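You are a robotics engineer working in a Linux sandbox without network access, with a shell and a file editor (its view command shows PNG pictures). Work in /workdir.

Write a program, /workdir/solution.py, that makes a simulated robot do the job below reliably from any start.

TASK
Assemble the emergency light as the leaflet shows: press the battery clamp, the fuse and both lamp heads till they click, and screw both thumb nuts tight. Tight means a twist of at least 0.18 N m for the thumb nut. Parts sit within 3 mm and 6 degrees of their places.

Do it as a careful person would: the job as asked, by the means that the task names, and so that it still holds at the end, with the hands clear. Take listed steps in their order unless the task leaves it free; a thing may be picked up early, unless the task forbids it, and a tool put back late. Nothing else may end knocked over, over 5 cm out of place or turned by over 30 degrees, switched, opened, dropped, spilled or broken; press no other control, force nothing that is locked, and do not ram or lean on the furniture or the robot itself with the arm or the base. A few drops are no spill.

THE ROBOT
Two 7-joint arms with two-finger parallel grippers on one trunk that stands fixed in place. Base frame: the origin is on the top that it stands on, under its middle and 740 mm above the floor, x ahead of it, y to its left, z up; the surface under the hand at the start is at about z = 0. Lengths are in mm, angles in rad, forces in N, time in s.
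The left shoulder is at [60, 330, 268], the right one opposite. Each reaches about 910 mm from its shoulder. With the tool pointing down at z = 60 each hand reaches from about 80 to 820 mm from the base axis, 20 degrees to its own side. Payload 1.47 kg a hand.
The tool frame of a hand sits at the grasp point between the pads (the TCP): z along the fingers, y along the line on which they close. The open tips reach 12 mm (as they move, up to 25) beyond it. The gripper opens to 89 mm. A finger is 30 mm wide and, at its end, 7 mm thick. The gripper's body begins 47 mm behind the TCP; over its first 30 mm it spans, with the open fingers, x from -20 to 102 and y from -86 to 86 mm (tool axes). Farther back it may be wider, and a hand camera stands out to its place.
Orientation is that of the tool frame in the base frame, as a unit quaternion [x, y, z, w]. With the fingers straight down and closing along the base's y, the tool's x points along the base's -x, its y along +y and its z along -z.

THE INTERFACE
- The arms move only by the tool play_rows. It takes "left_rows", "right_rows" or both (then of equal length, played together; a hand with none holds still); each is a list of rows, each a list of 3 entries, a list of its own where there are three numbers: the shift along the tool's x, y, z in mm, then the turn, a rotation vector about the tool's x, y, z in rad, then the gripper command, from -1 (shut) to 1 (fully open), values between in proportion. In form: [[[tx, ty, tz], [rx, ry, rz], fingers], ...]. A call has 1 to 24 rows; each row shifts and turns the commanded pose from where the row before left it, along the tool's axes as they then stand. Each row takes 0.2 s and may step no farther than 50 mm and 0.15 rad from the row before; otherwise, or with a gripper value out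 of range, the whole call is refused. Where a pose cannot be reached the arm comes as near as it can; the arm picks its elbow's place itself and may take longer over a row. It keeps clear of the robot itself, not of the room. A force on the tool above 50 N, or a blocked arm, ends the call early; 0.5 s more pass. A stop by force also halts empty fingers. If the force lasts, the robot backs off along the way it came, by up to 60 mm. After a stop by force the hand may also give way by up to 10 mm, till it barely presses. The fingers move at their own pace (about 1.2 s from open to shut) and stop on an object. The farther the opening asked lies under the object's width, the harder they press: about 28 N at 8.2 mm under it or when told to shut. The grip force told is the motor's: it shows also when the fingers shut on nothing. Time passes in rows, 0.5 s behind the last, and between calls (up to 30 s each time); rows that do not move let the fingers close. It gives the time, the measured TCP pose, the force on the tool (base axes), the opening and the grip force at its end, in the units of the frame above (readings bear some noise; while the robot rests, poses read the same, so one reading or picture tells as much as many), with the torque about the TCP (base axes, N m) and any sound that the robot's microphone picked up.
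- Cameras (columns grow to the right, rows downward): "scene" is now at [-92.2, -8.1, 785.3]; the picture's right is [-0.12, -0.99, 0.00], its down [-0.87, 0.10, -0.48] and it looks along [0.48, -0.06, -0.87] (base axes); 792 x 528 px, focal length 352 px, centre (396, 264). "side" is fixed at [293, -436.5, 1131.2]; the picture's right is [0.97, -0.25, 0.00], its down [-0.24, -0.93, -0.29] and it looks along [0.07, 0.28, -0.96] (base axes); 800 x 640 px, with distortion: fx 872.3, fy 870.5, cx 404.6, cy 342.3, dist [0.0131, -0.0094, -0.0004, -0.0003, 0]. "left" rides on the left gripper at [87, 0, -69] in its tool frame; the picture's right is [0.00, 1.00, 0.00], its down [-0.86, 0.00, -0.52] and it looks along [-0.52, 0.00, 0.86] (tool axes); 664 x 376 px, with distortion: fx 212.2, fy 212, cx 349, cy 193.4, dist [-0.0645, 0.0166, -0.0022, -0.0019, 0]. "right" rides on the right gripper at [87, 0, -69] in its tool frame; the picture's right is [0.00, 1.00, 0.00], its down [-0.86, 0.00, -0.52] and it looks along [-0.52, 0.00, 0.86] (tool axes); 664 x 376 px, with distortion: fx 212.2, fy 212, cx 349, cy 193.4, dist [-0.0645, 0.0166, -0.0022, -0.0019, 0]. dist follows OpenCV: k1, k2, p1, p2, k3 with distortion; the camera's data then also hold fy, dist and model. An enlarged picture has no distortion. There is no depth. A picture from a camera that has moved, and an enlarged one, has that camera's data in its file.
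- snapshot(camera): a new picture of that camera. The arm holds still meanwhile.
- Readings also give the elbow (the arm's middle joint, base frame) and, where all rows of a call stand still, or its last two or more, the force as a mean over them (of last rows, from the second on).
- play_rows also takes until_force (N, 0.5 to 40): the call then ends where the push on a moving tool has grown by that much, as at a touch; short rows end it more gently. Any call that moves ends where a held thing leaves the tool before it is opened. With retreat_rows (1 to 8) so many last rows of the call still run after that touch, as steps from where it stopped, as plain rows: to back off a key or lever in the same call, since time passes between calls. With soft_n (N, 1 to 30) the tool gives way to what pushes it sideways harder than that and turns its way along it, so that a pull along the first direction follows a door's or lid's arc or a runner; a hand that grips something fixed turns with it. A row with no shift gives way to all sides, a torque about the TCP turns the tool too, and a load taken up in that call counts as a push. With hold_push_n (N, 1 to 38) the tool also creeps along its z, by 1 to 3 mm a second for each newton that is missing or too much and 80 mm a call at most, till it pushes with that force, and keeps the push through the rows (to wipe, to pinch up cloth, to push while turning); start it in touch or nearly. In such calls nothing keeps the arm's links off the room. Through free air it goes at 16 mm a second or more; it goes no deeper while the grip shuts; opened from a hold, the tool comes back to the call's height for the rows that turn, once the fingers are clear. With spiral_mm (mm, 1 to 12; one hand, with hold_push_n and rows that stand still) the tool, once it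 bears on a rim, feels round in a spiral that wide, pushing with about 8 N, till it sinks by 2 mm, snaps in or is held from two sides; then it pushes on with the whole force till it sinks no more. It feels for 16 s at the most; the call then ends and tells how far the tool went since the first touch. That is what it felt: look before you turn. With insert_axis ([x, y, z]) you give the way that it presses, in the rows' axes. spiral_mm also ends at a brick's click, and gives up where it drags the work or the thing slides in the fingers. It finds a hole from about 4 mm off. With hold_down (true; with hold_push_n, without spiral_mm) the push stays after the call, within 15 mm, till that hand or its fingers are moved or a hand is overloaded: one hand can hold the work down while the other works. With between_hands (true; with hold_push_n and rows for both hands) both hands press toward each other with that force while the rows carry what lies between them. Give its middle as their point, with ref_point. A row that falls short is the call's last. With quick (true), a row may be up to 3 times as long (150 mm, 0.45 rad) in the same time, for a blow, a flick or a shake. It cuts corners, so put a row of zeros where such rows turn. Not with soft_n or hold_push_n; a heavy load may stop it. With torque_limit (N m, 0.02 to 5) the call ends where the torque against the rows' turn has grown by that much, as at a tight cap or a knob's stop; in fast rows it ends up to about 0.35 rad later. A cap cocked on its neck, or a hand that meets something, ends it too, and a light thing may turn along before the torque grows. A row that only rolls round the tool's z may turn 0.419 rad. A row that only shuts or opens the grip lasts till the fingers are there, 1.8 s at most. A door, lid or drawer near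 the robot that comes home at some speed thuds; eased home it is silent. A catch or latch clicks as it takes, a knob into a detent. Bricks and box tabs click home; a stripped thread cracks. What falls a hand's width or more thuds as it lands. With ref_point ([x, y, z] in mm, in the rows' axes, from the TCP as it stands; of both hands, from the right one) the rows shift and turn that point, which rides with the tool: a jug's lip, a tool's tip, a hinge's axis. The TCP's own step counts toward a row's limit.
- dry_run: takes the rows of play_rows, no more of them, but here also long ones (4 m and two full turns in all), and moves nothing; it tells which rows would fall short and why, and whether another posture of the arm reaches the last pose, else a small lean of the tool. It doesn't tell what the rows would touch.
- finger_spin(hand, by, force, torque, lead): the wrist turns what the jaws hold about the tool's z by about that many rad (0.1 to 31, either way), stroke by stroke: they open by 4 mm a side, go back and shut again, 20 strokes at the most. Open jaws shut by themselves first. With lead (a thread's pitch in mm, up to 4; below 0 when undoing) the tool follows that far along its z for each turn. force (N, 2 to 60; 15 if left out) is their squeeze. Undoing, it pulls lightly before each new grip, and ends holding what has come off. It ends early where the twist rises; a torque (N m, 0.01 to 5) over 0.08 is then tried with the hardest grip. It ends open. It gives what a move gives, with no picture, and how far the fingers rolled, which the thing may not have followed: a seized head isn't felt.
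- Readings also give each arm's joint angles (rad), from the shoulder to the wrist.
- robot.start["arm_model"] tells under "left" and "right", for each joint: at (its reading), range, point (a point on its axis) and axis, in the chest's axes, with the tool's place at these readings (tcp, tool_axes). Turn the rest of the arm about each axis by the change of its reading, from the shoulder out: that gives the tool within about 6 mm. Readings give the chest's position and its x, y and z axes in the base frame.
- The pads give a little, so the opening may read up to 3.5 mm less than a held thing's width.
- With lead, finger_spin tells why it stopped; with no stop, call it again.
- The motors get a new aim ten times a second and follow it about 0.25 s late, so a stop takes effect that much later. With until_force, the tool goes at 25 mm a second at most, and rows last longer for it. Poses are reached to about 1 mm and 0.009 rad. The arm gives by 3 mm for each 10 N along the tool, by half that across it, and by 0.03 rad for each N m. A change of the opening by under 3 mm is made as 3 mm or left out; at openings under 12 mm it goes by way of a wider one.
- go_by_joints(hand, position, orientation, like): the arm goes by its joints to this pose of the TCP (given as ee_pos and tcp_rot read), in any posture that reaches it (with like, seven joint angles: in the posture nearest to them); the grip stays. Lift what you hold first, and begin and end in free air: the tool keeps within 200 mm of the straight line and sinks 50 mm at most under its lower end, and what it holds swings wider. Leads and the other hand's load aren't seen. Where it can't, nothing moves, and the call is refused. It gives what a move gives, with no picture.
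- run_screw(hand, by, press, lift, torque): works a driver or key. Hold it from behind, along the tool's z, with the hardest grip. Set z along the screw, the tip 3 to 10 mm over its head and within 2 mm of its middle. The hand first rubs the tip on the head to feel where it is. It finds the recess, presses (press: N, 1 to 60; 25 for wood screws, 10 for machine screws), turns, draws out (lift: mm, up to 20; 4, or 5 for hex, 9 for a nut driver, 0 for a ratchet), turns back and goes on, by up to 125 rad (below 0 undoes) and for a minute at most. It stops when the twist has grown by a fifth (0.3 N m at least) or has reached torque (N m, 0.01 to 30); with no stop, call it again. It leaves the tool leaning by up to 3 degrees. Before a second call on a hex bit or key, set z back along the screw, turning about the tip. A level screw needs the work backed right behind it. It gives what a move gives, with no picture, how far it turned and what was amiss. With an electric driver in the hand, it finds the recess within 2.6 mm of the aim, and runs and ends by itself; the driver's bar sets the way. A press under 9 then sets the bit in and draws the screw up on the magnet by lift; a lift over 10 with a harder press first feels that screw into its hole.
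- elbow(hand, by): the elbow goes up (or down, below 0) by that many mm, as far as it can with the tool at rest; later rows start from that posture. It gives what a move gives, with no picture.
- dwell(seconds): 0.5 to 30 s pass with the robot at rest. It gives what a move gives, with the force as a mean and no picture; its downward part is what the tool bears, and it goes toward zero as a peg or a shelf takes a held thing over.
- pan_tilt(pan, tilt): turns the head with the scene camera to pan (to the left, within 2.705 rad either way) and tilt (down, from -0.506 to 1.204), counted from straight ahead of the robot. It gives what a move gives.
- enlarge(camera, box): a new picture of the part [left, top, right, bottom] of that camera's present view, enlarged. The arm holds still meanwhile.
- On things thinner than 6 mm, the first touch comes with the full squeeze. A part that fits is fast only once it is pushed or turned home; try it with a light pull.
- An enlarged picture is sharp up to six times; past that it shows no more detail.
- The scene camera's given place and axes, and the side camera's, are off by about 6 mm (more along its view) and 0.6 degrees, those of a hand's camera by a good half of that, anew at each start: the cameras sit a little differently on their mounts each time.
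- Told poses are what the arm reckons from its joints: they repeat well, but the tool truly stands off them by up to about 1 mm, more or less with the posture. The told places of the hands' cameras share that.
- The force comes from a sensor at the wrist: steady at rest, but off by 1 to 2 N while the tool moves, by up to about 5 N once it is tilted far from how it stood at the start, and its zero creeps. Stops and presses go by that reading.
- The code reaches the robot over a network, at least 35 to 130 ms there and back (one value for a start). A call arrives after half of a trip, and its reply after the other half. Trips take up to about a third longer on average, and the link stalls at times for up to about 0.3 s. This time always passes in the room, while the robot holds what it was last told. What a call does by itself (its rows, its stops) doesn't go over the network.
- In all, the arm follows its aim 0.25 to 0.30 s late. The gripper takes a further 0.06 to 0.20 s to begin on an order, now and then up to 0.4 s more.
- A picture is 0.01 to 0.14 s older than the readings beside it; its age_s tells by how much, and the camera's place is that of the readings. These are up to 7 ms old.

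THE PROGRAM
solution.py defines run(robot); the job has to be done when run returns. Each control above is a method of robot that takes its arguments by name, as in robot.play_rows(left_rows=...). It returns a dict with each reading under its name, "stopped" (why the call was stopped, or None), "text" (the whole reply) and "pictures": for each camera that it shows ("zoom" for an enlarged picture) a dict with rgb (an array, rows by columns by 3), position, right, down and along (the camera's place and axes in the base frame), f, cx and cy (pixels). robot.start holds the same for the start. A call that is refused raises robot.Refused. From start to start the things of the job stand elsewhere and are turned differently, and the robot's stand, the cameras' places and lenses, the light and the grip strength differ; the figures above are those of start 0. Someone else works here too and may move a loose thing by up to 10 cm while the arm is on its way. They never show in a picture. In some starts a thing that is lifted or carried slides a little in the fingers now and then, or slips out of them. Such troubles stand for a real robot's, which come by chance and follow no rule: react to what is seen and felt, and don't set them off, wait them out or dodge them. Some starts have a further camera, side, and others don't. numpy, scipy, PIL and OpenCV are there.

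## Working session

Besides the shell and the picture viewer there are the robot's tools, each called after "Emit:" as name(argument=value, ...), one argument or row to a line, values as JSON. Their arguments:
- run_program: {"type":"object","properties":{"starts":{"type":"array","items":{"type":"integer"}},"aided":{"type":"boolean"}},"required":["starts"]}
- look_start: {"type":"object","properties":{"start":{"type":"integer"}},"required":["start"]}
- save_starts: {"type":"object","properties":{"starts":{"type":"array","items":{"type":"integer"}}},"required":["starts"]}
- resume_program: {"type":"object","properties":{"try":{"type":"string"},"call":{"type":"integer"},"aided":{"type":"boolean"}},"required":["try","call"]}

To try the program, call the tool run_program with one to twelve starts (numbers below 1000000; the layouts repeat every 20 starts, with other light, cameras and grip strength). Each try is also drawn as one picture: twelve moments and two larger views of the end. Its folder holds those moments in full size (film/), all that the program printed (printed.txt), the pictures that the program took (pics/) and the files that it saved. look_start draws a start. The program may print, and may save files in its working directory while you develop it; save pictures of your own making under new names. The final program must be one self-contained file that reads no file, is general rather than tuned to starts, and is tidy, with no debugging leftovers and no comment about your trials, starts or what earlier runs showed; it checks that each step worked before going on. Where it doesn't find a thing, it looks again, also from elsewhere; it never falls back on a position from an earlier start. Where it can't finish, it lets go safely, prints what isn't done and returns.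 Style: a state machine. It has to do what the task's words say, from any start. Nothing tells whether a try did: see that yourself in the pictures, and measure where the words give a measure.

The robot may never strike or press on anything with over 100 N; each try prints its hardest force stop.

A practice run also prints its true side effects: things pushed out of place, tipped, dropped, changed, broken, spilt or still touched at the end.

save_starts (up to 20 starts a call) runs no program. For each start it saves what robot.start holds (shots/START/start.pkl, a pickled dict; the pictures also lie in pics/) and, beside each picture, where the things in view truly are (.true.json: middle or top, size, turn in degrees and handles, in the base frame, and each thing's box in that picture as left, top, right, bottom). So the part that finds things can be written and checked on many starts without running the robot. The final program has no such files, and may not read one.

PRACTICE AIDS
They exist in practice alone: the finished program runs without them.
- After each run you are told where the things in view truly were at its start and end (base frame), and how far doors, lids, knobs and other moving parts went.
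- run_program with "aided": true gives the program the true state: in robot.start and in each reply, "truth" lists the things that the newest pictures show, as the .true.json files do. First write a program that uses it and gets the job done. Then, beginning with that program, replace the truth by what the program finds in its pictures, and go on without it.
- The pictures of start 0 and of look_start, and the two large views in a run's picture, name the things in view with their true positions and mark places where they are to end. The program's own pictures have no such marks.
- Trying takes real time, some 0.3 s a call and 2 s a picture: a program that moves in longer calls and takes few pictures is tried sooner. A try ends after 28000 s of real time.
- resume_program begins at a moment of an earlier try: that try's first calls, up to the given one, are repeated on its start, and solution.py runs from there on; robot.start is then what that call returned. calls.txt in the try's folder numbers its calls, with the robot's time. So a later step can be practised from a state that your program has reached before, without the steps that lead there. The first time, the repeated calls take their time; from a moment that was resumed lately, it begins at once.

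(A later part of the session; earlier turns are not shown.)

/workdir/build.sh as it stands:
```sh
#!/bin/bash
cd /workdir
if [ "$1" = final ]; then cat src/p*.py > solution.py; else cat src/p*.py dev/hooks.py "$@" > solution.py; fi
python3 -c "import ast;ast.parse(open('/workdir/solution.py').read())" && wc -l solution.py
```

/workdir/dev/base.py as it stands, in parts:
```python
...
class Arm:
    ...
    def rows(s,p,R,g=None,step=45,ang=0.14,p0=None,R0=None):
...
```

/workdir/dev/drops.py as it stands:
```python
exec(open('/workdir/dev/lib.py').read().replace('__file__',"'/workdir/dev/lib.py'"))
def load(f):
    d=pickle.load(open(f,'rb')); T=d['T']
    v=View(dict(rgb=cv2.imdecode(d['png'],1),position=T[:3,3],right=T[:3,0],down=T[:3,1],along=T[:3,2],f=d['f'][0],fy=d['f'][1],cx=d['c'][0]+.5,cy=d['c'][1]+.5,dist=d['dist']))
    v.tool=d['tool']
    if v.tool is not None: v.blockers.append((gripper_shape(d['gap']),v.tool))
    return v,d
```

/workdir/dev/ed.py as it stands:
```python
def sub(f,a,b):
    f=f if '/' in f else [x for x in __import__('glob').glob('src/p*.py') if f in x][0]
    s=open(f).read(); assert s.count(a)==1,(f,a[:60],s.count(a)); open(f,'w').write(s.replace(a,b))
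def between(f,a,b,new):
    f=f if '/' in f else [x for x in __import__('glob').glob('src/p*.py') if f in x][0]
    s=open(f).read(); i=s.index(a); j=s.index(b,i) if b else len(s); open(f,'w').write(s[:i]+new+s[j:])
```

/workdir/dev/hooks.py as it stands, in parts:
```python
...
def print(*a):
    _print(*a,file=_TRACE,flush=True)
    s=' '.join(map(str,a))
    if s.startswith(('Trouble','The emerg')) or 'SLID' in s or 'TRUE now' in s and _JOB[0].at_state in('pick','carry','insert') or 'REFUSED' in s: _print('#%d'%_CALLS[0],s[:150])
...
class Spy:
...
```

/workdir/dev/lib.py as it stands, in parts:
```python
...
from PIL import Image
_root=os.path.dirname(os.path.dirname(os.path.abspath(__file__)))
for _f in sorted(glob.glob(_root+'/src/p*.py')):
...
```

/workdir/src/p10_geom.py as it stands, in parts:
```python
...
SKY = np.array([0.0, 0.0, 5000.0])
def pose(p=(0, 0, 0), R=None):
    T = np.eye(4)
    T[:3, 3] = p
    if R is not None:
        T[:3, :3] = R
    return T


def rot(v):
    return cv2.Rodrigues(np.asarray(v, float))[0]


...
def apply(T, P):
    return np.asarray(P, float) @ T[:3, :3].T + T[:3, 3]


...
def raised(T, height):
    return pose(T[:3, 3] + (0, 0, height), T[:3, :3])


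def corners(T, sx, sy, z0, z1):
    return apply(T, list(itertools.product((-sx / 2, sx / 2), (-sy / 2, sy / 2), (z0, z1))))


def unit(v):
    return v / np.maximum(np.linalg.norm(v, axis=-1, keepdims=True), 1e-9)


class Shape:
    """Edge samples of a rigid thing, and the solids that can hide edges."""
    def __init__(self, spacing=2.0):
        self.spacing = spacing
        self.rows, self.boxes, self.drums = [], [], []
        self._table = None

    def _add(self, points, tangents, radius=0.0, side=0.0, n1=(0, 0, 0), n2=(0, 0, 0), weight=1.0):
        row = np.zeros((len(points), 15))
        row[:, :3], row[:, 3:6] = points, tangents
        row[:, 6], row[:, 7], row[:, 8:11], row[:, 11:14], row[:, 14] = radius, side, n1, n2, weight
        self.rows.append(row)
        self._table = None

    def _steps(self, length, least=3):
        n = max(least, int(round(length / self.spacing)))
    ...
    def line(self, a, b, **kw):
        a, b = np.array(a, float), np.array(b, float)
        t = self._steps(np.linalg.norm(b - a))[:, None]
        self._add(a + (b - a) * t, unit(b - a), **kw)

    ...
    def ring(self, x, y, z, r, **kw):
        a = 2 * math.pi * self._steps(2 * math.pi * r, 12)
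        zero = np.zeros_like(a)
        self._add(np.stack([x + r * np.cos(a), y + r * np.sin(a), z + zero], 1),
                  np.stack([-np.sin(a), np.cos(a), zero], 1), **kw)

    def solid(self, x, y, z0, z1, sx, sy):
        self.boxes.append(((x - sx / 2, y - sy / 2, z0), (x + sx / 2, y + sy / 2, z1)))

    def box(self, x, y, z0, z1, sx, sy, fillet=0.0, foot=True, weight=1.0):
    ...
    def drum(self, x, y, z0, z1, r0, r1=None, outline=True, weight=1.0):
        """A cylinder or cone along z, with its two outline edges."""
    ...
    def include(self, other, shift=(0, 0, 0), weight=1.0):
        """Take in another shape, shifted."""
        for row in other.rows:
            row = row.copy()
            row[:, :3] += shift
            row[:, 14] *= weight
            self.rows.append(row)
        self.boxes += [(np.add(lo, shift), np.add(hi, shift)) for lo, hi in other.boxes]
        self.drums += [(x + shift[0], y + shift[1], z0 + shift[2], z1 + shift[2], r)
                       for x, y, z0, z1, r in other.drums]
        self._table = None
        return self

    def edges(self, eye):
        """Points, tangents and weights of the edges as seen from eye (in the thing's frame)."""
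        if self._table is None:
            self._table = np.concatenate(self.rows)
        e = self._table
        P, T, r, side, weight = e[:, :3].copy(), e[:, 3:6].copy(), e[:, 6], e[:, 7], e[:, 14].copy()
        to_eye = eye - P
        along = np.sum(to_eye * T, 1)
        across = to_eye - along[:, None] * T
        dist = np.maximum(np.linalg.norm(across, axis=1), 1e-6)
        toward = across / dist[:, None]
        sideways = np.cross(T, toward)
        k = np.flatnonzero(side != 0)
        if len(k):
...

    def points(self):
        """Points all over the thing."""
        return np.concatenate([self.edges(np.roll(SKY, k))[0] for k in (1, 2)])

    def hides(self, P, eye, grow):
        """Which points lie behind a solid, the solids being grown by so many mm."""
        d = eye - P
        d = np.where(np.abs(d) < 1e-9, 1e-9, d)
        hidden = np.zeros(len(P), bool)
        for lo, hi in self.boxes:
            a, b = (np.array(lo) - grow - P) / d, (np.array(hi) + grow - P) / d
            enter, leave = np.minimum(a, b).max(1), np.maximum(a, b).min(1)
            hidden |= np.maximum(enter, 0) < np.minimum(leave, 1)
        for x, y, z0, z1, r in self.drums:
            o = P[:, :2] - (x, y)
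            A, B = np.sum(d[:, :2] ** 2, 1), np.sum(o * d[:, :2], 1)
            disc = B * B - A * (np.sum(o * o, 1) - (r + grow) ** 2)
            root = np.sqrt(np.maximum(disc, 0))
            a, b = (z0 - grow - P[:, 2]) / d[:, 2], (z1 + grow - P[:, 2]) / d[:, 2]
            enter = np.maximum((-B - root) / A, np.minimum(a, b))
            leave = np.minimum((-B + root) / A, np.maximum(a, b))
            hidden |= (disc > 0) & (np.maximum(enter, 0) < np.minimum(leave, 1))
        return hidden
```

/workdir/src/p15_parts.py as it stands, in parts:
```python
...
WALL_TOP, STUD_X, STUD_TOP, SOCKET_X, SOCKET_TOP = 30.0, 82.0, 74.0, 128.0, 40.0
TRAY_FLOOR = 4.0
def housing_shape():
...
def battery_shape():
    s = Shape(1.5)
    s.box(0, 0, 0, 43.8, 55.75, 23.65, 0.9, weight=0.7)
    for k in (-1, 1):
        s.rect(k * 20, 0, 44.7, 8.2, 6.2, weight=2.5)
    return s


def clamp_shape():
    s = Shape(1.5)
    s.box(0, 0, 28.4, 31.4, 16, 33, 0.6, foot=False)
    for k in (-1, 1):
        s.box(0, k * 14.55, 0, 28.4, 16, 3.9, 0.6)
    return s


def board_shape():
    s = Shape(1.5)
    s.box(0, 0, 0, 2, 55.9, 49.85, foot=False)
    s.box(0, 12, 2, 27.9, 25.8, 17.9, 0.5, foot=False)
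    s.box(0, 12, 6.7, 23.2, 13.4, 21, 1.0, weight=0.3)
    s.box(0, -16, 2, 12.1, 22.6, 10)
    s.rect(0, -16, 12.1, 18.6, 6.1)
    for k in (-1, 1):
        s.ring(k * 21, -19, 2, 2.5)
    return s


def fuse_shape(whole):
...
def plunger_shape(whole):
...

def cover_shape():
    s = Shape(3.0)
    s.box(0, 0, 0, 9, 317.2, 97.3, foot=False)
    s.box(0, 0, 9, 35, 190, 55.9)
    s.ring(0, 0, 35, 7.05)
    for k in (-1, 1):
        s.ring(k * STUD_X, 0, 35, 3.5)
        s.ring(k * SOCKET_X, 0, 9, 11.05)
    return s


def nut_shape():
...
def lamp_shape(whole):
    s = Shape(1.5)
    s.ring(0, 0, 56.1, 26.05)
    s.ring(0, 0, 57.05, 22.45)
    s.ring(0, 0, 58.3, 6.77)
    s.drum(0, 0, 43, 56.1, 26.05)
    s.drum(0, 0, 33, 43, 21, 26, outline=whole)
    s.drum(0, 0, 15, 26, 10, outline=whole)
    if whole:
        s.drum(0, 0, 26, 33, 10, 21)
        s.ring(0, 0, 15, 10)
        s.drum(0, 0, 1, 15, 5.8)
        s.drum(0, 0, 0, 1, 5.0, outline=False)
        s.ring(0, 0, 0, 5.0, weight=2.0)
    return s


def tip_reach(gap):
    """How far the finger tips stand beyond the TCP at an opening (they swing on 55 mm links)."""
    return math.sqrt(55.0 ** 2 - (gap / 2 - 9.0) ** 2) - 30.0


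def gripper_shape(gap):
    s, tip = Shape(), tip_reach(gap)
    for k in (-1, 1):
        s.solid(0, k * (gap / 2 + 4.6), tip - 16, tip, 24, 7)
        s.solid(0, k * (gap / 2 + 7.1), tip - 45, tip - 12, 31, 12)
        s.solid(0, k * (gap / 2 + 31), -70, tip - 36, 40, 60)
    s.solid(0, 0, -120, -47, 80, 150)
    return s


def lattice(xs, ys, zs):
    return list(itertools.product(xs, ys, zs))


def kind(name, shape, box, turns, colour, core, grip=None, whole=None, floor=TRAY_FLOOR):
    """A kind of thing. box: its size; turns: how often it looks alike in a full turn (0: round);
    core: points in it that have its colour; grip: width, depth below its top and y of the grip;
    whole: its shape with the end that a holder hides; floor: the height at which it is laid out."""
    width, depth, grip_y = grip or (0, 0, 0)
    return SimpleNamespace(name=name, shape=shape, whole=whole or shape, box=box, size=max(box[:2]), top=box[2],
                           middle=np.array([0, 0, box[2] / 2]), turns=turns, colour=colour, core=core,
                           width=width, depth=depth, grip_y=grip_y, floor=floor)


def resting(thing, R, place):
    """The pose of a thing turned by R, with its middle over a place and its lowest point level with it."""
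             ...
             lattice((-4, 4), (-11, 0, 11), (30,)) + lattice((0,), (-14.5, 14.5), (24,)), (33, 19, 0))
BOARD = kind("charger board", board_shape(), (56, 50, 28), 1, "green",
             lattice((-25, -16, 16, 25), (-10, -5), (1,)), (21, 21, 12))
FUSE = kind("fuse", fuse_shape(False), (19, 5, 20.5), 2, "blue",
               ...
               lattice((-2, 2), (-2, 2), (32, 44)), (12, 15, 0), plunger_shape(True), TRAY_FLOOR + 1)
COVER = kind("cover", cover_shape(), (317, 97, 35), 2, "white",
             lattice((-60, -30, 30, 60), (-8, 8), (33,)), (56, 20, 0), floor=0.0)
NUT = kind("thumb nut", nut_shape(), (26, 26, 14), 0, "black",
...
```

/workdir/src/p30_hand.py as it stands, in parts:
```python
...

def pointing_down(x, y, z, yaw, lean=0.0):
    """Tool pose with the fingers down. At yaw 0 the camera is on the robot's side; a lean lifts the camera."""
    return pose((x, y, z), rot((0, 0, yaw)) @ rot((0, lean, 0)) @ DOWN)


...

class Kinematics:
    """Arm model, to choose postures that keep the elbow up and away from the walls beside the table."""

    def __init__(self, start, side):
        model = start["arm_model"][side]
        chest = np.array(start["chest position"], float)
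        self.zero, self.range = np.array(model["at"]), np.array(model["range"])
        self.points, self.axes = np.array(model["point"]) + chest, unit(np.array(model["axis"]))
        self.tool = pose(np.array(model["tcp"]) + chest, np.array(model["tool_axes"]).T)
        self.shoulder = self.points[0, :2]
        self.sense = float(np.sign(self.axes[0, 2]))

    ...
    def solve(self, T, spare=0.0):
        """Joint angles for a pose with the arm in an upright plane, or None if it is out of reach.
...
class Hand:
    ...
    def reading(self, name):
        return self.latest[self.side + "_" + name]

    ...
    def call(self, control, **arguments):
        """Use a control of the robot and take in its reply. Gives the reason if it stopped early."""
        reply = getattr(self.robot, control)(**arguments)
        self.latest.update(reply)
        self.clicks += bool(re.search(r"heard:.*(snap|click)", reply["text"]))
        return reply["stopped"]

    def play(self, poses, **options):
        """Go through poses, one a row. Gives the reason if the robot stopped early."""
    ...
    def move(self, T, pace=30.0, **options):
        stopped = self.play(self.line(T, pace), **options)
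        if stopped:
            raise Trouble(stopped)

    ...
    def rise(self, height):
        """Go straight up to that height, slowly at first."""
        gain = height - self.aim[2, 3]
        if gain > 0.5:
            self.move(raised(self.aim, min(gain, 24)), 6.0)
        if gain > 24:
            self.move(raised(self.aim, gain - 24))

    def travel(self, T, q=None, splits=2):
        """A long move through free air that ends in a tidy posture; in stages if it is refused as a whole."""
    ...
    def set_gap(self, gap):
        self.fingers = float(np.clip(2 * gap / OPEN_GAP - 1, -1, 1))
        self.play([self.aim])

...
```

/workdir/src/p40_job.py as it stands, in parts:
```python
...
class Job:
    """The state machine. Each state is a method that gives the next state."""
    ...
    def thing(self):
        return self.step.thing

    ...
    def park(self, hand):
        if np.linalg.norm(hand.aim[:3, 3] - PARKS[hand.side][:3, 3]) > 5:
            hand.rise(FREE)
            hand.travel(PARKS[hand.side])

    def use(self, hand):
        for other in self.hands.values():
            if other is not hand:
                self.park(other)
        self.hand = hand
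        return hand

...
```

View /workdir/start0/pics/000_scene.png

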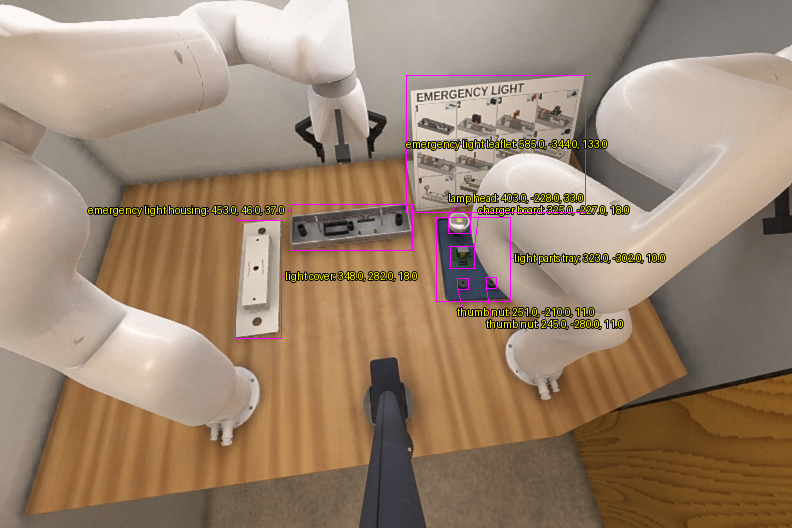

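```bash
cd /workdir && cat > tmp/e.py <<'EOF'
exec(open('dev/ed.py').read())
sub('parts',"    s.box(0, 0, 0, 2, 55.9, 49.85, foot=False)\n","    s.box(0, 0, 0, 2, 55.9, 49.85, foot=False)\n")
EOF
sed -n 1,200p src/p10_geom.py | grep -n "foot" ; cp -r src tmp/src_mid_refactor; cat > tmp/e.py <<'EOF'
exec(open('dev/ed.py').read())
sub('parts','''def board_shape():
    s = Shape(1.5)
    s.box(0, 0, 0, 2, 55.9, 49.85, foot=False)''','''def board_shape(whole):
    s = Shape(1.5)
    s.box(0, 0, 0, 2, 55.9, 49.85, foot=whole)''')
sub('parts','board_shape(), (56','board_shape(False), (56')
sub('parts','(21, 21, 12))','(21, 21, 12), board_shape(True))')
sub('parts','''def cover_shape():
    s = Shape(3.0)
    s.box(0, 0, 0, 9, 317.2, 97.3, foot=False)''','''def cover_shape(whole):
    s = Shape(3.0)
    s.box(0, 0, 0, 9, 317.2, 97.3, foot=whole)''')
sub('parts','cover_shape(), (317','cover_shape(False), (317')
sub('parts','(56, 20, 0), floor=0.0)','(56, 20, 0), cover_shape(True), 0.0)')
EOF
python3 tmp/e.py; time python3 dev/t_recog.py 2>&1 | tail -60
```

```text
103:    def box(self, x, y, z0, z1, sx, sy, fillet=0.0, foot=True, weight=1.0):
112:                if foot or n1[2] + n2[2] >= 0:
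21 1 battery clamp true [495.0, 63.0, 39.0] 0 | sure 0.96 err [ 0.1 -0.6  0.6] tilt 1 2.1s
21 2 charger board true [469.0, -62.0, 40.0] 31 | sure 0.93 err [-0.2 -0.4 -0.1] tilt 31 3.8s
21 5 cover true [383.0, 261.0, 18.0] 0 | sure 0.70 err [-23.    2.  -24.6] tilt 176 0.8s
21 6 thumb nut true [495.0, 107.0, 72.0] 0 | sure 0.68 err [ -4.3 -22.5 -46.9] tilt 41 1.1s
22 6 thumb nut true [461.0, 156.0, 72.0] 0 | sure 0.39 err [ 0.5 -9.1 -6.9] tilt 40 1.2s
22 8 lamp head true [428.0, 13.0, 17.0] 64 | sure 0.88 err [ 0.9 -0.2  0.1] tilt 64 1.6s
22 9 lamp head true [512.0, -141.0, 21.0] 53 | sure 0.77 err [ 0.5 -0.4 -0. ] tilt 53 1.6s
24 2 charger board true [498.0, 36.0, 31.0] 13 | sure 0.97 err [-0.4 -0.6  0.6] tilt 13 3.3s
24 6 thumb nut true [353.0, -176.0, 11.0] 0 | sure 0.94 err [-0.4  0.5  0. ] tilt 1 0.9s
25 5 cover true [488.0, 98.0, 68.0] 9 | sure 0.98 err [  1.6  -4.3 -25.7] tilt 171 0.6s
25 6 thumb nut true [388.0, -58.0, 7.0] 180 | sure 0.80 err [-0.3 -0.8 -0.2] tilt 178 1.0s
25 7 thumb nut true [299.0, -231.0, 11.0] 0 | sure 0.97 err [ 0.  -0.3  0.2] tilt 1 1.0s
25 9 lamp head true [237.0, -201.0, 17.0] 64 | sure 0.90 err [-0.1 -0.2  0.5] tilt 64 1.1s
26 9 lamp head true [517.0, -129.0, 24.0] 51 | sure 0.93 err [-1.   0.1 -0.2] tilt 51 1.3s
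27 6 thumb nut true [502.0, 68.0, 72.0] 0 | sure 0.37 err [-0.  -8.4 -6.5] tilt 42 0.8s
27 7 thumb nut true [460.0, -119.0, 40.0] 180 | sure 0.55 err [ 0.1  0.6 -0.8] tilt 5 0.9s
27 8 lamp head true [509.0, 109.0, 61.0] 11 | sure 0.37 err [0.5 3.9 1.3] tilt 16 1.2s
27 9 lamp head true [465.0, -270.0, 23.0] 61 | sure 0.85 err [ 0.5  0.1 -0.5] tilt 61 1.7s
28 6 thumb nut true [502.0, 151.0, 72.0] 0 | sure 0.64 err [  0.2 -20.4 -47.6] tilt 159 1.3s
28 8 lamp head true [506.0, 196.0, 55.0] 0 | sure 0.43 err [-0.7  2.6 -1.1] tilt 8 1.2s
32 3 fuse true [427.0, 40.0, 9.0] 90 | sure 0.90 err [-11.2 -19.   -0.5] tilt 12 2.1s
32 4 test plunger true [407.0, -49.0, 6.0] 90 | sure 0.78 err [ 0.3 -1.  -0.2] tilt 90 1.2s
32 6 thumb nut true [240.0, -200.0, 11.0] 0 | sure 0.95 err [-0.3  0.2 -0.1] tilt 0 1.4s
32 7 thumb nut true [472.0, -38.0, 72.0] 0 | sure 0.77 err [-46.  -17.4 -68.1] tilt 106 1.2s
32 8 lamp head true [304.0, -209.0, 33.0] 180 | sure 0.82 err [-0.4 -0.1 -0.7] tilt 180 1.0s
real	0m36.885s
user	0m36.565s
sys	0m0.244s
```

View /workdir/tmp/s.jpg

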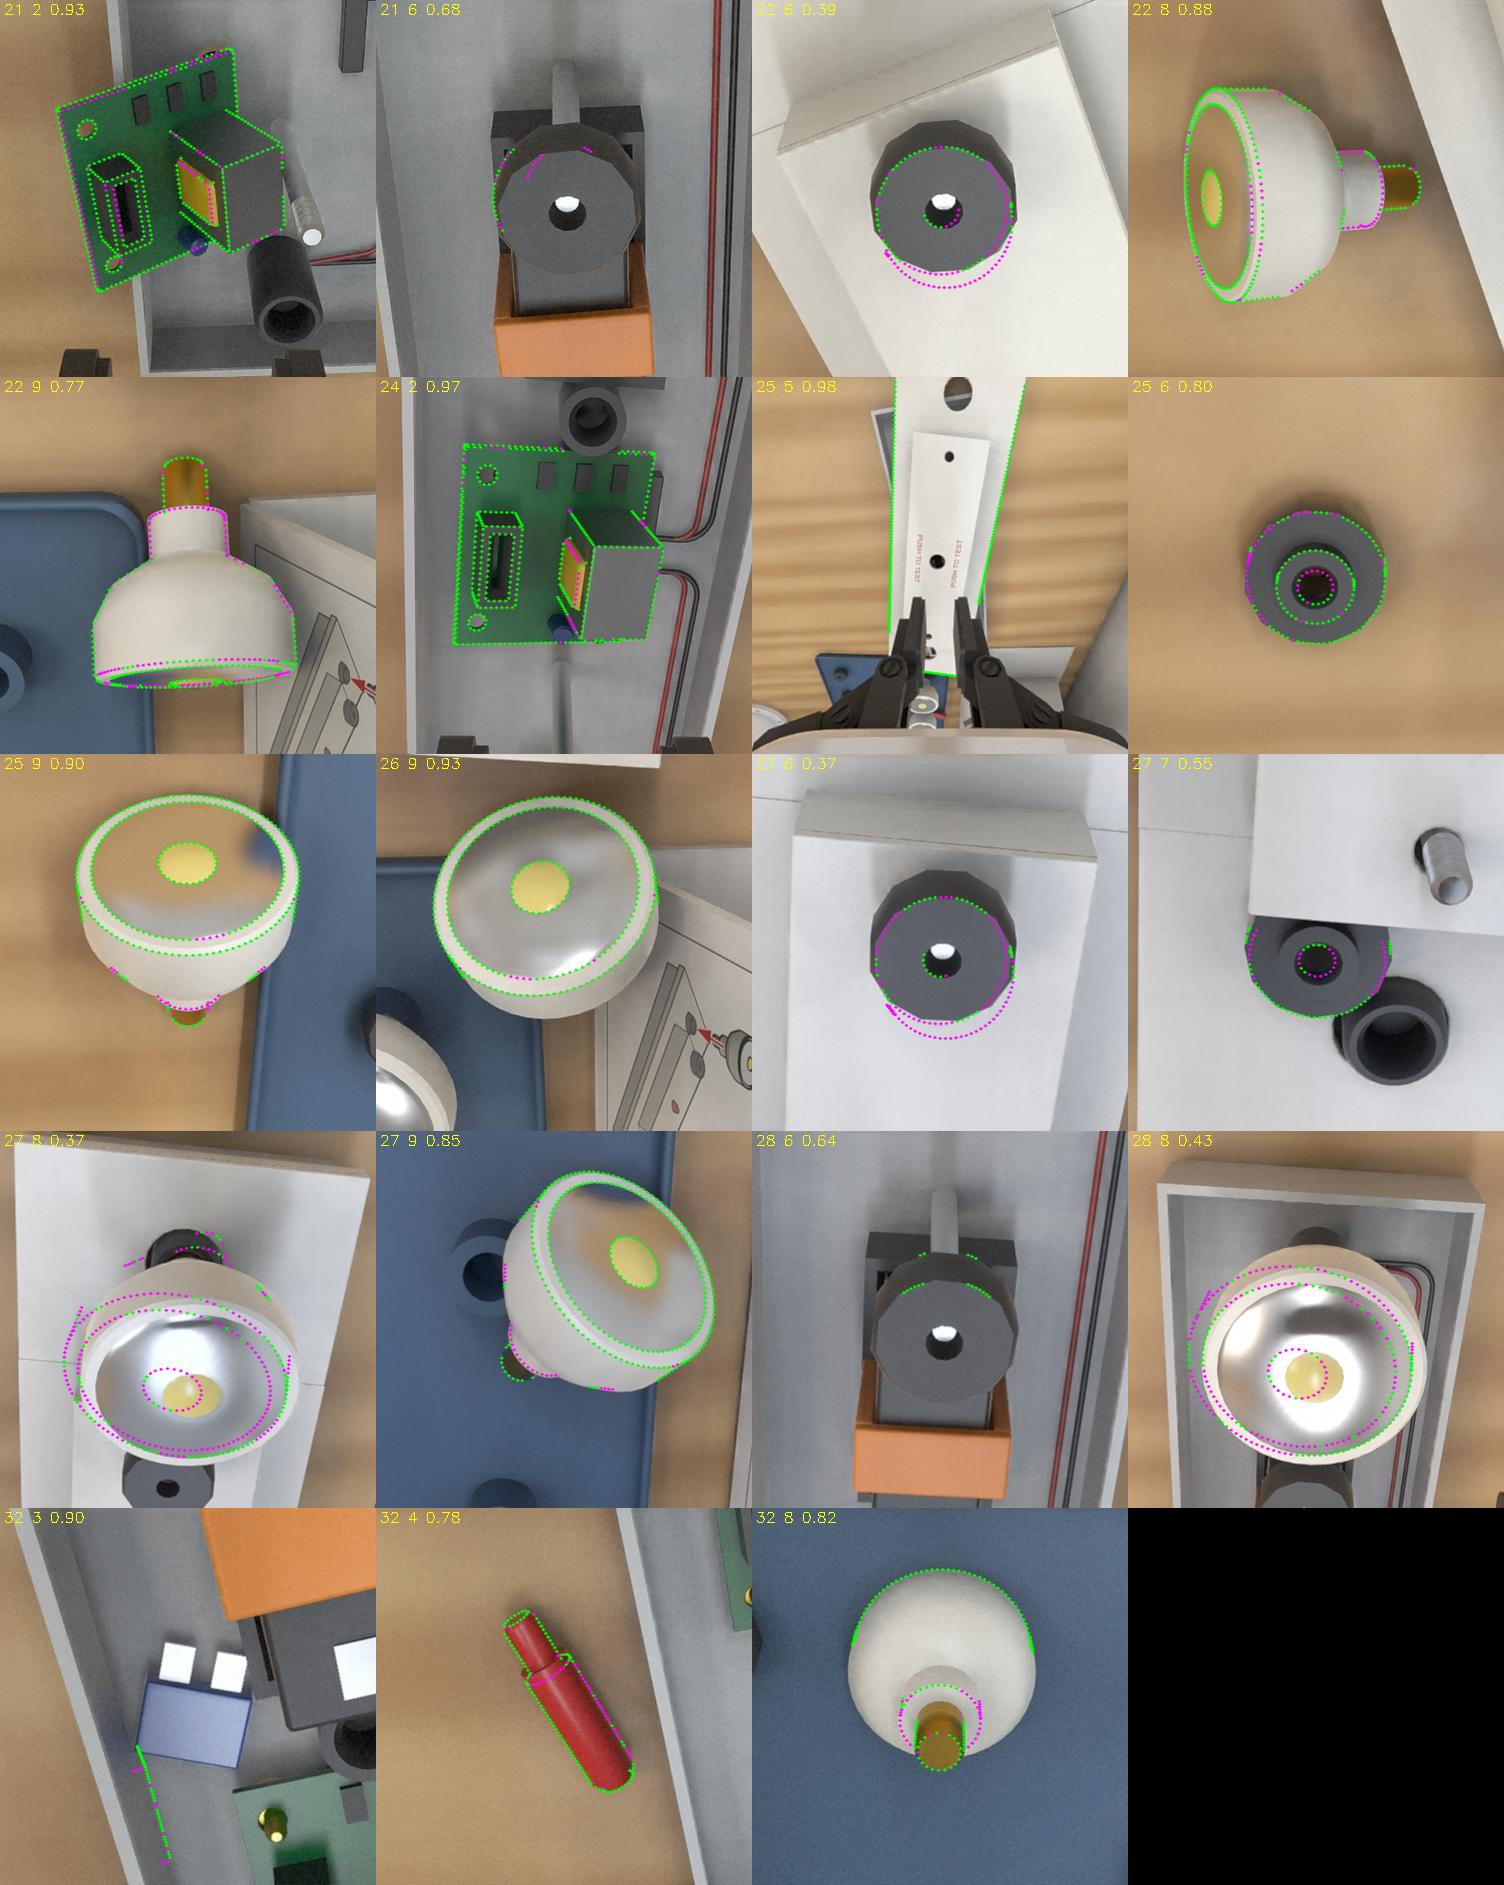

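```bash
cd /workdir && cat > tmp/t_lean.py <<'EOF'
exec(open('dev/lib.py').read().replace('__file__',"'/workdir/dev/lib.py'"))
st=pickle.load(open('shots/0/start.pkl','rb'))
print(np.round(st['arm_model']['right']['range'],2))
for side in ('right','left'):
  arm=Kinematics(st,side)
  for xy in ((250,0),(300,0),(280,-40)):
    print(side,xy)
    for lean in (-0.55,0,0.8,1.05,1.2):
        row=''
        for yaw in np.arange(-6,6)*math.pi/6:
            q=[arm.solve(pointing_down(*xy,z,yaw,lean),1) for z in (25,130)]
            row+=' %s'%('#' if all(k is not None for k in q) else '.')
        print('  lean %5.2f'%lean,row)
EOF
python3 tmp/t_lean.py; python3 - <<'EOF'
import json,glob
for n in range(0,20,3):
    t=json.load(open(glob.glob('/workdir/shots/%d/pics/*scene.true.json'%n)[0]))
    t=t['things'] if isinstance(t,dict) else t
    for x in t:
        if 'leaflet' in x['name'] or 'tray' in x['name']: print(n,{k:v for k,v in x.items() if k!='box'})
EOF
```

```text
[[-3.05  3.05]
 [-2.02  2.06]
 [-3.05  3.05]
 [-0.05  3.16]
 [-3.05  3.05]
 [-1.66  3.11]
 [-3.05  3.05]]
right (250, 0)
  lean -0.55  # # # # # # # # . # # #
  lean  0.00  # # # # # # # # . # # #
  lean  0.80  # # . # # # # . . . # #
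  lean  1.05  . . . . . # # . . . # #
  lean  1.20  . . . . . # # . . . # #
right (300, 0)
  lean -0.55  # # # # # # # # . # # #
  lean  0.00  # # # # # # # # . # # #
  lean  0.80  # # # # # # # . . # # #
  lean  1.05  . . # . # # # . . # # #
  lean  1.20  . . . . . # # . . # # #
right (280, -40)
  lean -0.55  # # # # # # # # . # # #
  lean  0.00  # # # # # # # # . # # #
  lean  0.80  # . . # # # # . . . # #
  lean  1.05  . . . . . # # . . . # #
  lean  1.20  . . . . . # # . . . # .
left (250, 0)
  lean -0.55  # # # # . # # # # # # #
  lean  0.00  # # # # . # # # # # # #
  lean  0.80  # # # . . . # # # # . #
  lean  1.05  . # # . . . # # . . . .
  lean  1.20  . # # . . . # # . . . .
left (300, 0)
  lean -0.55  # # # # . # # # # # # #
  lean  0.00  # # # # . # # # # # # #
  lean  0.80  # # # # . . # # # # # #
  lean  1.05  . # # # . . # # # . # .
  lean  1.20  . # # # . . # # . . . .
left (280, -40)
  lean -0.55  # # # # . # # # # # # #
  lean  0.00  # # # # . # # # # # # #
  lean  0.80  # # # # . . # # # # # #
  lean  1.05  # # # # . # # # # . # .
  lean  1.20  . # # # . # # # . . . .
0 {'name': 'light parts tray', 'centre': [323.0, -302.0, 10.0], 'size': [260.0, 240.0, 19.0], 'yaw': -95.0, 'tilt': 0, 'foot_top_z': [0.0, 19.0]}
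0 {'name': 'emergency light leaflet', 'centre': [585.0, -344.0, 133.0], 'size': [420.0, 193.0, 265.0], 'yaw': -90.0, 'tilt': 0, 'foot_top_z': [0.0, 265.0]}
3 {'name': 'light parts tray', 'centre': [367.0, -245.0, 10.0], 'size': [260.0, 240.0, 19.0], 'yaw': -96.0, 'tilt': 0, 'foot_top_z': [0.0, 19.0]}
3 {'name': 'emergency light leaflet', 'centre': [623.0, -314.0, 133.0], 'size': [420.0, 193.0, 265.0], 'yaw': -91.0, 'tilt': 0, 'foot_top_z': [0.0, 265.0]}
6 {'name': 'light parts tray', 'centre': [390.0, -240.0, 10.0], 'size': [260.0, 240.0, 19.0], 'yaw': -90.0, 'tilt': 0, 'foot_top_z': [0.0, 19.0]}
6 {'name': 'emergency light leaflet', 'centre': [622.0, -320.0, 133.0], 'size': [420.0, 193.0, 265.0], 'yaw': -90.0, 'tilt': 0, 'foot_top_z': [0.0, 265.0]}
9 {'name': 'light parts tray', 'centre': [390.0, -240.0, 10.0], 'size': [260.0, 240.0, 19.0], 'yaw': -90.0, 'tilt': 0, 'foot_top_z': [0.0, 19.0]}
9 {'name': 'emergency light leaflet', 'centre': [626.0, -323.0, 133.0], 'size': [420.0, 193.0, 265.0], 'yaw': -90.0, 'tilt': 0, 'foot_top_z': [0.0, 265.0]}
12 {'name': 'light parts tray', 'centre': [322.0, -289.0, 10.0], 'size': [260.0, 240.0, 19.0], 'yaw': -92.0, 'tilt': 0, 'foot_top_z': [0.0, 19.0]}
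12 {'name': 'emergency light leaflet', 'centre': [581.0, -366.0, 133.0], 'size': [420.0, 193.0, 265.0], 'yaw': -89.0, 'tilt': 0, 'foot_top_z': [0.0, 265.0]}
15 {'name': 'emergency light leaflet', 'centre': [622.0, -420.0, 133.0], 'size': [420.0, 193.0, 265.0], 'yaw': -90.0, 'tilt': 0, 'foot_top_z': [0.0, 265.0]}
15 {'name': 'light parts tray', 'centre': [369.0, -352.0, 10.0], 'size': [260.0, 240.0, 19.0], 'yaw': -84.0, 'tilt': 0, 'foot_top_z': [0.0, 19.0]}
18 {'name': 'emergency light leaflet', 'centre': [629.0, -324.0, 133.0], 'size': [420.0, 193.0, 265.0], 'yaw': -90.0, 'tilt': 0, 'foot_top_z': [0.0, 265.0]}
18 {'name': 'light parts tray', 'centre': [390.0, -240.0, 10.0], 'size': [260.0, 240.0, 19.0], 'yaw': -90.0, 'tilt': 0, 'foot_top_z': [0.0, 19.0]}
```

```bash
cd /workdir && cat > dev/exp_tip.py <<'EOF'

def run(robot):
    job=Job(Spy(robot)); _JOB[0]=job
    hand=job.use(job.hands['right'])
    for yaw,xy in ((-0.3,(255,0)),(2.2,(280,-20))):
      for gap in (19,):
        for lean in (0,-0.25,-0.5,0.25,0.5,0.8,1.05,1.2):
            T=pointing_down(*xy,130,yaw,lean)
            try:
                hand.travel(T); hand.set_gap(gap)
                hand.move(pointing_down(*xy,42,yaw,lean),20.,until_force=6)
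                st=hand.play(hand.line(pointing_down(*xy,5,yaw,lean),1.0,False),until_force=2)
                hand.call('dwell',seconds=0.5); p=hand.pose; F=hand.reading('wrist_force'); M=hand.reading('moment')
                hand.call('snapshot',camera='scene')
                hand.move(raised(hand.aim,8),4.); hand.call('dwell',seconds=0.5)
                dF=np.subtract(F,hand.reading('wrist_force')); dM=np.subtract(M,hand.reading('moment'))
                _print('yaw',yaw,'gap',hand.gap,'lean',lean,'z',p[2,3].round(2),'Rz',p[2,:3].round(3),'dF',dF.round(1),'dM',(p[:3,:3].T@dM).round(3),(st or '')[:20])
                hand.move(T)
            except (Trouble,robot.Refused) as e: _print('yaw',yaw,'lean',lean,'fail',str(e)[:200]); hand.rise(130)
    job.park(hand)
EOF
./build.sh dev/exp_tip.py
```

```text
1526 solution.py
```

Emit:
run_program(
  starts=[0],
  aided=true,
)

```text
start 0: the program ran to its end; ended at 303 s after 165 calls; force stops 0; side effects: none; picture: runs/011_start0/film.png
truly, at the start (base frame, mm): emergency light housing middle [453.0, 46.0, 37.0], turned -90.0 degrees; backup battery middle [317.0, -316.0, 26.0], turned -95.0 degrees; charger board middle [325.0, -227.0, 18.0], turned -95.0 degrees; test plunger middle [389.0, -393.0, 29.0], turned -95.0 degrees; light cover middle [348.0, 282.0, 18.0], turned 1.0 degrees; battery clamp middle [311.0, -393.0, 20.0], turned -95.0 degrees; blade fuse middle [238.0, -355.0, 14.0], turned -95.0 degrees; thumb nut middle [251.0, -210.0, 11.0], turned -95.0 degrees; lamp head middle [403.0, -228.0, 33.0], turned -95.0 degrees; thumb nut middle [245.0, -280.0, 11.0], turned -95.0 degrees; lamp head middle [396.0, -313.0, 33.0], turned -95.0 degrees; light parts tray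 middle [323.0, -302.0, 10.0], turned -95.0 degrees; emergency light leaflet middle [585.0, -344.0, 133.0], turned -90.0 degrees
truly, at the end (base frame, mm): emergency light housing middle [454.0, 46.0, 37.0], turned -90.0 degrees; backup battery middle [317.0, -316.0, 26.0], turned -95.0 degrees; charger board middle [325.0, -227.0, 18.0], turned -95.0 degrees; test plunger middle [389.0, -393.0, 29.0], turned -95.0 degrees; light cover middle [348.0, 282.0, 18.0], turned 1.0 degrees; battery clamp middle [311.0, -393.0, 20.0], turned -95.0 degrees; blade fuse middle [238.0, -355.0, 14.0], turned -95.0 degrees; thumb nut middle [251.0, -210.0, 11.0], turned -95.0 degrees; lamp head middle [403.0, -228.0, 33.0], turned -95.0 degrees; thumb nut middle [245.0, -280.0, 11.0], turned -95.0 degrees; lamp head middle [396.0, -313.0, 33.0], turned -95.0 degrees; light parts tray middle [323.0, -302.0, 10.0], turned -95.0 degrees; emergency light leaflet middle [585.0, -344.0, 133.0], turned -90.0 degrees
yaw -0.3 gap 18.9 lean 0 z 25.0 Rz [-0.002 -0.002 -1.   ] dF [ 0.3 -0.2  0.3] dM [-0.023  0.028  0.   ] stopped in row 19 (r
yaw -0.3 gap 18.9 lean -0.25 z 27.9 Rz [-0.245  0.001 -0.97 ] dF [-0.2  0.5 -0.2] dM [ 0.057 -0.081 -0.014] stopped in row 16 (r
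yaw -0.3 gap 18.9 lean -0.5 z 28.9 Rz [-0.48   0.001 -0.877] dF [0.2 0.1 0.1] dM [ 0.011  0.007 -0.006] stopped in row 15 (r
yaw -0.3 gap 18.9 lean 0.25 z 27.7 Rz [ 0.243 -0.001 -0.97 ] dF [ 0.1 -0.3  0.4] dM [-0.037  0.022  0.001] stopped in row 16 (r
yaw -0.3 gap 18.9 lean 0.5 z 28.9 Rz [ 0.48  -0.    -0.877] dF [0.3 0.  0.3] dM [ 0.018  0.016 -0.001] stopped in row 15 (r
yaw -0.3 gap 18.9 lean 0.8 z 27.8 Rz [ 0.714 -0.003 -0.7  ] dF [0.  0.1 0.1] dM [ 0.009  0.01  -0.005] stopped in row 16 (r
yaw -0.3 gap 18.9 lean 1.05 z 25.0 Rz [ 0.868 -0.003 -0.497] dF [0.2 0.  0.7] dM [ 0.019 -0.022 -0.007] stopped in row 19 (r
yaw -0.3 gap 18.9 lean 1.2 z 25.3 Rz [ 0.931  0.    -0.365] dF [-0.2  0.1  0.3] dM [ 0.006 -0.06  -0.011] stopped in row 22 (r
yaw 2.2 gap 18.9 lean 0 z 24.7 Rz [ 0.005  0.002 -1.   ] dF [-0.1 -0.1  0. ] dM [0.022 0.004 0.   ] stopped in row 20 (r
yaw 2.2 gap 18.9 lean -0.25 z 28.0 Rz [-0.249  0.002 -0.969] dF [-0.1  0.   0.3] dM [-0.008 -0.006  0.002] stopped in row 16 (r
yaw 2.2 gap 18.9 lean -0.5 z 28.7 Rz [-0.475  0.002 -0.88 ] dF [0.3 0.1 0.3] dM [-0.022  0.01   0.001] stopped in row 15 (r
yaw 2.2 gap 18.9 lean 0.25 z 27.7 Rz [ 0.243  0.001 -0.97 ] dF [0.  0.3 1.3] dM [-0.008 -0.006 -0.002] stopped in row 16 (r
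yaw 2.2 gap 18.9 lean 0.5 z 29.0 Rz [ 0.477  0.    -0.879] dF [ 0.  -0.2  0.1] dM [ 0.017 -0.002 -0.002] stopped in row 15 (r
yaw 2.2 gap 18.9 lean 0.8 z 27.9 Rz [ 0.716  0.    -0.698] dF [0.5 0.4 0.5] dM [-0.084 -0.055 -0.   ] stopped in row 16 (r
yaw 2.2 gap 18.9 lean 1.05 z 25.3 Rz [ 0.864  0.    -0.504] dF [0.3 0.1 0.3] dM [-0.07  -0.002 -0.001] stopped in row 18 (r
yaw 2.2 gap 18.9 lean 1.2 z 22.7 Rz [ 0.933  0.002 -0.359] dF [-0.3 -0.2  0.5] dM [ 0.019  0.014 -0.005] stopped in row 21 (r
```

```bash
cd /workdir && cat dev/t_plan.py dev/t_reach.py && python3 - <<'EOF'
exec(open('dev/ed.py').read())
# ---- geometry: cache the points
sub('geom','''        self.rows, self.boxes, self.drums = [], [], []
        self._table = None

    def _add''','''        self.rows, self.boxes, self.drums = [], [], []

    def _add''')
sub('geom','''        self.rows.append(row)
        self._table = None

    def _steps''','''        self.rows.append(row)

    def _steps''')
sub('geom','''                       for x, y, z0, z1, r in other.drums]
        self._table = None
        return self

''','''                       for x, y, z0, z1, r in other.drums]
        return self

    @functools.cached_property
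    def table(self):
        return np.concatenate(self.rows)

    @functools.cached_property
    def points(self):
        """Points all over the thing."""
        return np.concatenate([self.edges(np.roll(SKY, k))[0] for k in (1, 2)])

''')
sub('geom','''        if self._table is None:
            self._table = np.concatenate(self.rows)
        e = self._table
''','''        e = self.table
''')
sub('geom','''    def points(self):
        """Points all over the thing."""
        return np.concatenate([self.edges(np.roll(SKY, k))[0] for k in (1, 2)])

    def hides''','''    def hides''')
sub('geom','''def unit(v):''','''def lattice(xs, ys, zs):
    return np.array(list(itertools.product(xs, ys, zs)), float)


def unit(v):''')
sub('geom','''    return apply(T, list(itertools.product((-sx / 2, sx / 2), (-sy / 2, sy / 2), (z0, z1))))''','''    return apply(T, lattice((-sx / 2, sx / 2), (-sy / 2, sy / 2), (z0, z1)))''')
# ---- parts
sub('parts','''def cover_shape(whole):
    s = Shape(3.0)
    s.box(0, 0, 0, 9, 317.2, 97.3, foot=whole)''','''def cover_shape():
    s = Shape(3.0)
    s.box(0, 0, 0, 9, 317.2, 97.3, foot=False)''')
sub('parts','''    s.drum(0, 0, 15, 26, 10, outline=whole)
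    if whole:
        s.drum(0, 0, 26, 33, 10, 21)
        s.ring(0, 0, 15, 10)
''','''    s.drum(0, 0, 15, 26, 10, outline=whole)
    if whole:
        s.drum(0, 0, 26, 33, 10, 21)
        s.ring(0, 0, 15, 10)
''')
between('parts','def tip_reach(gap):',None,'''def faces(axis, middle, width, size):
    """A pair of faces that the fingers can close on: across which axis, where, how far apart, how large."""
    turn = {"x": (0, 0, math.pi / 2), "y": (0, 0, 0), "z": (math.pi / 2, 0, 0)}[axis]
    spread = np.linspace(-0.5, 0.5, 9)
    return SimpleNamespace(T=pose(middle, rot(turn)), width=width, area=size[0] * size[1],
                           points=lattice(spread * size[0], (0,), spread * size[1]))


def kind(name, shape, box, turns, colour, core, depth=0.0, grips=(), whole=None, floor=TRAY_FLOOR):
    """A kind of thing. box: its size; turns: how often it looks alike in a full turn (0: round);
    core: points in it that have its colour; depth: how far below its top the finger tips go;
    grips: where it can be gripped, the usual faces first; whole: its shape with the end that is
    hidden as it is laid out; floor: the height at which it is laid out."""
    return SimpleNamespace(name=name, shape=shape, whole=whole or shape, box=box, size=max(box[:2]), top=box[2],
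                           middle=np.array([0, 0, box[2] / 2]), turns=turns, colour=colour, core=core,
                           depth=depth, grips=grips, floor=floor)


def lowest(thing, T):
    return float(apply(T, thing.whole.points)[:, 2].min())


def resting(thing, R, place):
    """The pose of a thing turned by R, with its middle over a place and its lowest point level with it."""
    x, y, _ = R @ thing.middle
    return pose(np.subtract(place, (x, y, lowest(thing, pose(R=R)))), R)


HOUSING = kind("housing", housing_shape(), (310, 90, WALL_TOP), 1, "grey",
               lattice((-105, -50, 40, 100), (-8, 8), (6,)), floor=0.0)
BATTERY = kind("battery", battery_shape(), (56, 24, 44), 2, "black", lattice((-10, 0, 10), (-7, 7), (10, 38)), 22,
               [faces("y", (0, 0, 22), 24, (36, 36)), faces("x", (0, 0, 22), 56, (22, 36))])
CLAMP = kind("battery clamp", clamp_shape(), (16, 33, 31.4), 2, "orange",
             np.r_[lattice((-4, 4), (-11, 0, 11), (30,)), lattice((0,), (-14.5, 14.5), (24,))], 19,
             [faces("y", (0, 0, 21), 33, (16, 20)), faces("x", (0, 0, 25), 16, (32, 12))])
BOARD = kind("charger board", board_shape(False), (56, 50, 28), 1, "green",
             lattice((-25, -16, 16, 25), (-10, -5), (1,)), 21,
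             [faces("y", (0, 12, 17), 21, (13, 16)), faces("x", (0, 12, 17), 26, (17, 20)),
              faces("x", (0, 5, 1), 56, (36, 2))], board_shape(True))
FUSE = kind("fuse", fuse_shape(False), (19, 5, 20.5), 2, "blue", lattice((-6, -2, 2, 6), (0,), (18,)), 12,
            [faces("y", (0, 0, 14), 5, (19, 13)), faces("x", (0, 0, 14), 19, (5, 13)),
             faces("z", (4.6, 0, 10.25), 20.5, (6, 2)), faces("z", (-4.6, 0, 10.25), 20.5, (6, 2))],
            fuse_shape(True))
PLUNGER = kind("test plunger", plunger_shape(False), (12, 12, 48), 0, "red", lattice((-2, 2), (-2, 2), (32, 44)), 15,
               [faces("y", (0, 0, 34), 12, (4, 22))], plunger_shape(True), TRAY_FLOOR + 1)
COVER = kind("cover", cover_shape(), (317, 97, 35), 2, "white", lattice((-60, -30, 30, 60), (-8, 8), (33,)), 20,
             [faces("y", (0, 0, 24), 56, (30, 22))], floor=0.0)
NUT = kind("thumb nut", nut_shape(), (26, 26, 14), 0, "black", lattice((-6, 6), (-6, 6), (10,)), 11.5,
           [faces("y", (0, 0, 9), 25, (6, 10))])
LAMP = kind("lamp head", lamp_shape(False), (52, 52, 57), 0, "cream",
            np.r_[lattice((-2, 2), (-2, 2), (56,)), lattice((-17, 17), (-17, 17), (54,))], 22,
            [faces("y", (0, 0, 49.5), 52, (8, 13)), faces("y", (0, 0, 20.5), 20, (4, 10))], lamp_shape(True))


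''')
sub('hand','''def pointing_down(''','''def tip_reach(gap):
    """How far the finger tips stand beyond the TCP at an opening (they swing on 55 mm links)."""
    return math.sqrt(55.0 ** 2 - (gap / 2 - 9.0) ** 2) - 30.0


def gripper_shape(gap):
    """What the gripper hides from its own camera."""
    s, tip = Shape(), tip_reach(gap)
    for k in (-1, 1):
        s.solid(0, k * (gap / 2 + 4.6), tip - 16, tip, 24, 7)
        s.solid(0, k * (gap / 2 + 7.1), tip - 45, tip - 12, 31, 12)
        s.solid(0, k * (gap / 2 + 31), -70, tip - 36, 40, 60)
    s.solid(0, 0, -120, -47, 80, 150)
    return s


@functools.lru_cache(None)
def gripper_hull(gap):
    """The room that the gripper, its camera and the wrist take up."""
    s, tip = Shape(5.0), tip_reach(gap)
    for k in (-1, 1):
        s.box(0, k * (gap / 2 + 3.5), tip - 14, tip, 30, 7)
        s.box(0, k * (gap / 2 + 6.5), tip - 45, tip - 14, 30, 13)
        s.box(0, k * (gap / 2 + 23), -47, tip - 38, 40, 36)
    s.box(41, 0, -77, -47, 122, 140)
    s.box(0, 0, -260, -77, 84, 130)
    return s


def pointing_down(''')
sub('hand','''class Kinematics:''','''def lean_of(T):
    return math.atan2(T[2, 0], -T[2, 2])


class Kinematics:''')
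EOF
```

```text
exec(open('dev/t_reach.py').read().split("if __name__")[0])
class R:
    class Refused(Exception): pass
names={'battery':'backup battery','battery clamp':'battery clamp','charger board':'charger board','fuse':'blade fuse','test plunger':'test plunger','cover':'light cover','thumb nut':'thumb nut','lamp head':'lamp head'}
for n in range(20):
    r=R(); r.start=pickle.load(open('shots/%d/start.pkl'%n,'rb')); t=truth(n); j=Job(r); h=t['emergency light housing'][0]
    j.housing=flat(*h['centre'][:2],0,np.radians(h['yaw'])); out=[]
    while j.todo:
        th=j.thing; c=t.get(names[th.name],[])
        if c:
            c.sort(key=lambda x:np.linalg.norm(np.array(x['centre'][:2])-j.seat[:2,3])); x=c.pop(0)
            j.part=flat(*x['centre'][:2],th.floor,np.radians(x['yaw']))
            try:
                hand=j.choose_grip(); lean=np.pi-tilt_of(j.grip); tool=j.seat@j.grip
                f=fouls(tool,th.width,apply(j.housing,j.assembly().shape.edges(np.array([0,0,5000.]))[0]))
                out.append('%s:%s%s%s'%(th.name.split()[-1][:4],hand.side[0],'/%.2f,%.0f'%(lean,j.seat_turn) if lean>.01 else '','!' if f else ''))
            except Trouble: out.append(th.name+':NONE')
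        j.placed.include(th.shape,j.step.seat); j.todo.pop(0)
    print(n,' '.join(out))
exec(open('dev/lib.py').read().replace('__file__',"'/workdir/dev/lib.py'"))
import glob
def truth(n):
    out={}
    for f in glob.glob('shots/%d/pics/*.true.json'%n):
        for t in json.load(open(f))['things']:
            out.setdefault(t['name'],{})[tuple(t['centre'])]=t
    return {k:list(v.values()) for k,v in out.items()}
if __name__=='__main__':
  for n in range(20):
    t=truth(n); h=t['emergency light housing'][0]; tr=t['light parts tray'][0]; lf=t['emergency light leaflet'][0]
    H=flat(*h['centre'][:2],0,np.radians(h['yaw'])); Tr=flat(*tr['centre'][:2],0,np.radians(tr['yaw']))
    d=lambda p,s:int(np.hypot(p[0]-60,p[1]-330*s))
    lamps=[x['centre'] for x in t.get('lamp head',[])]
    print(n,'R->Lsock',d(apply(H,(-128,0,0)),-1),'R->Lstud',d(apply(H,(-82,0,0)),-1),'L->Rsock',d(apply(H,(128,0,0)),1),'L->lamps',[d(p,1) for p in lamps],'lamps in tray',[apply(inv(Tr),p)[:2].round().tolist() for p in lamps],'leaf',lf['centre'],lf['size'],lf['yaw'],lf['tilt'],'tray',tr['centre'][:2],tr['size'])
```

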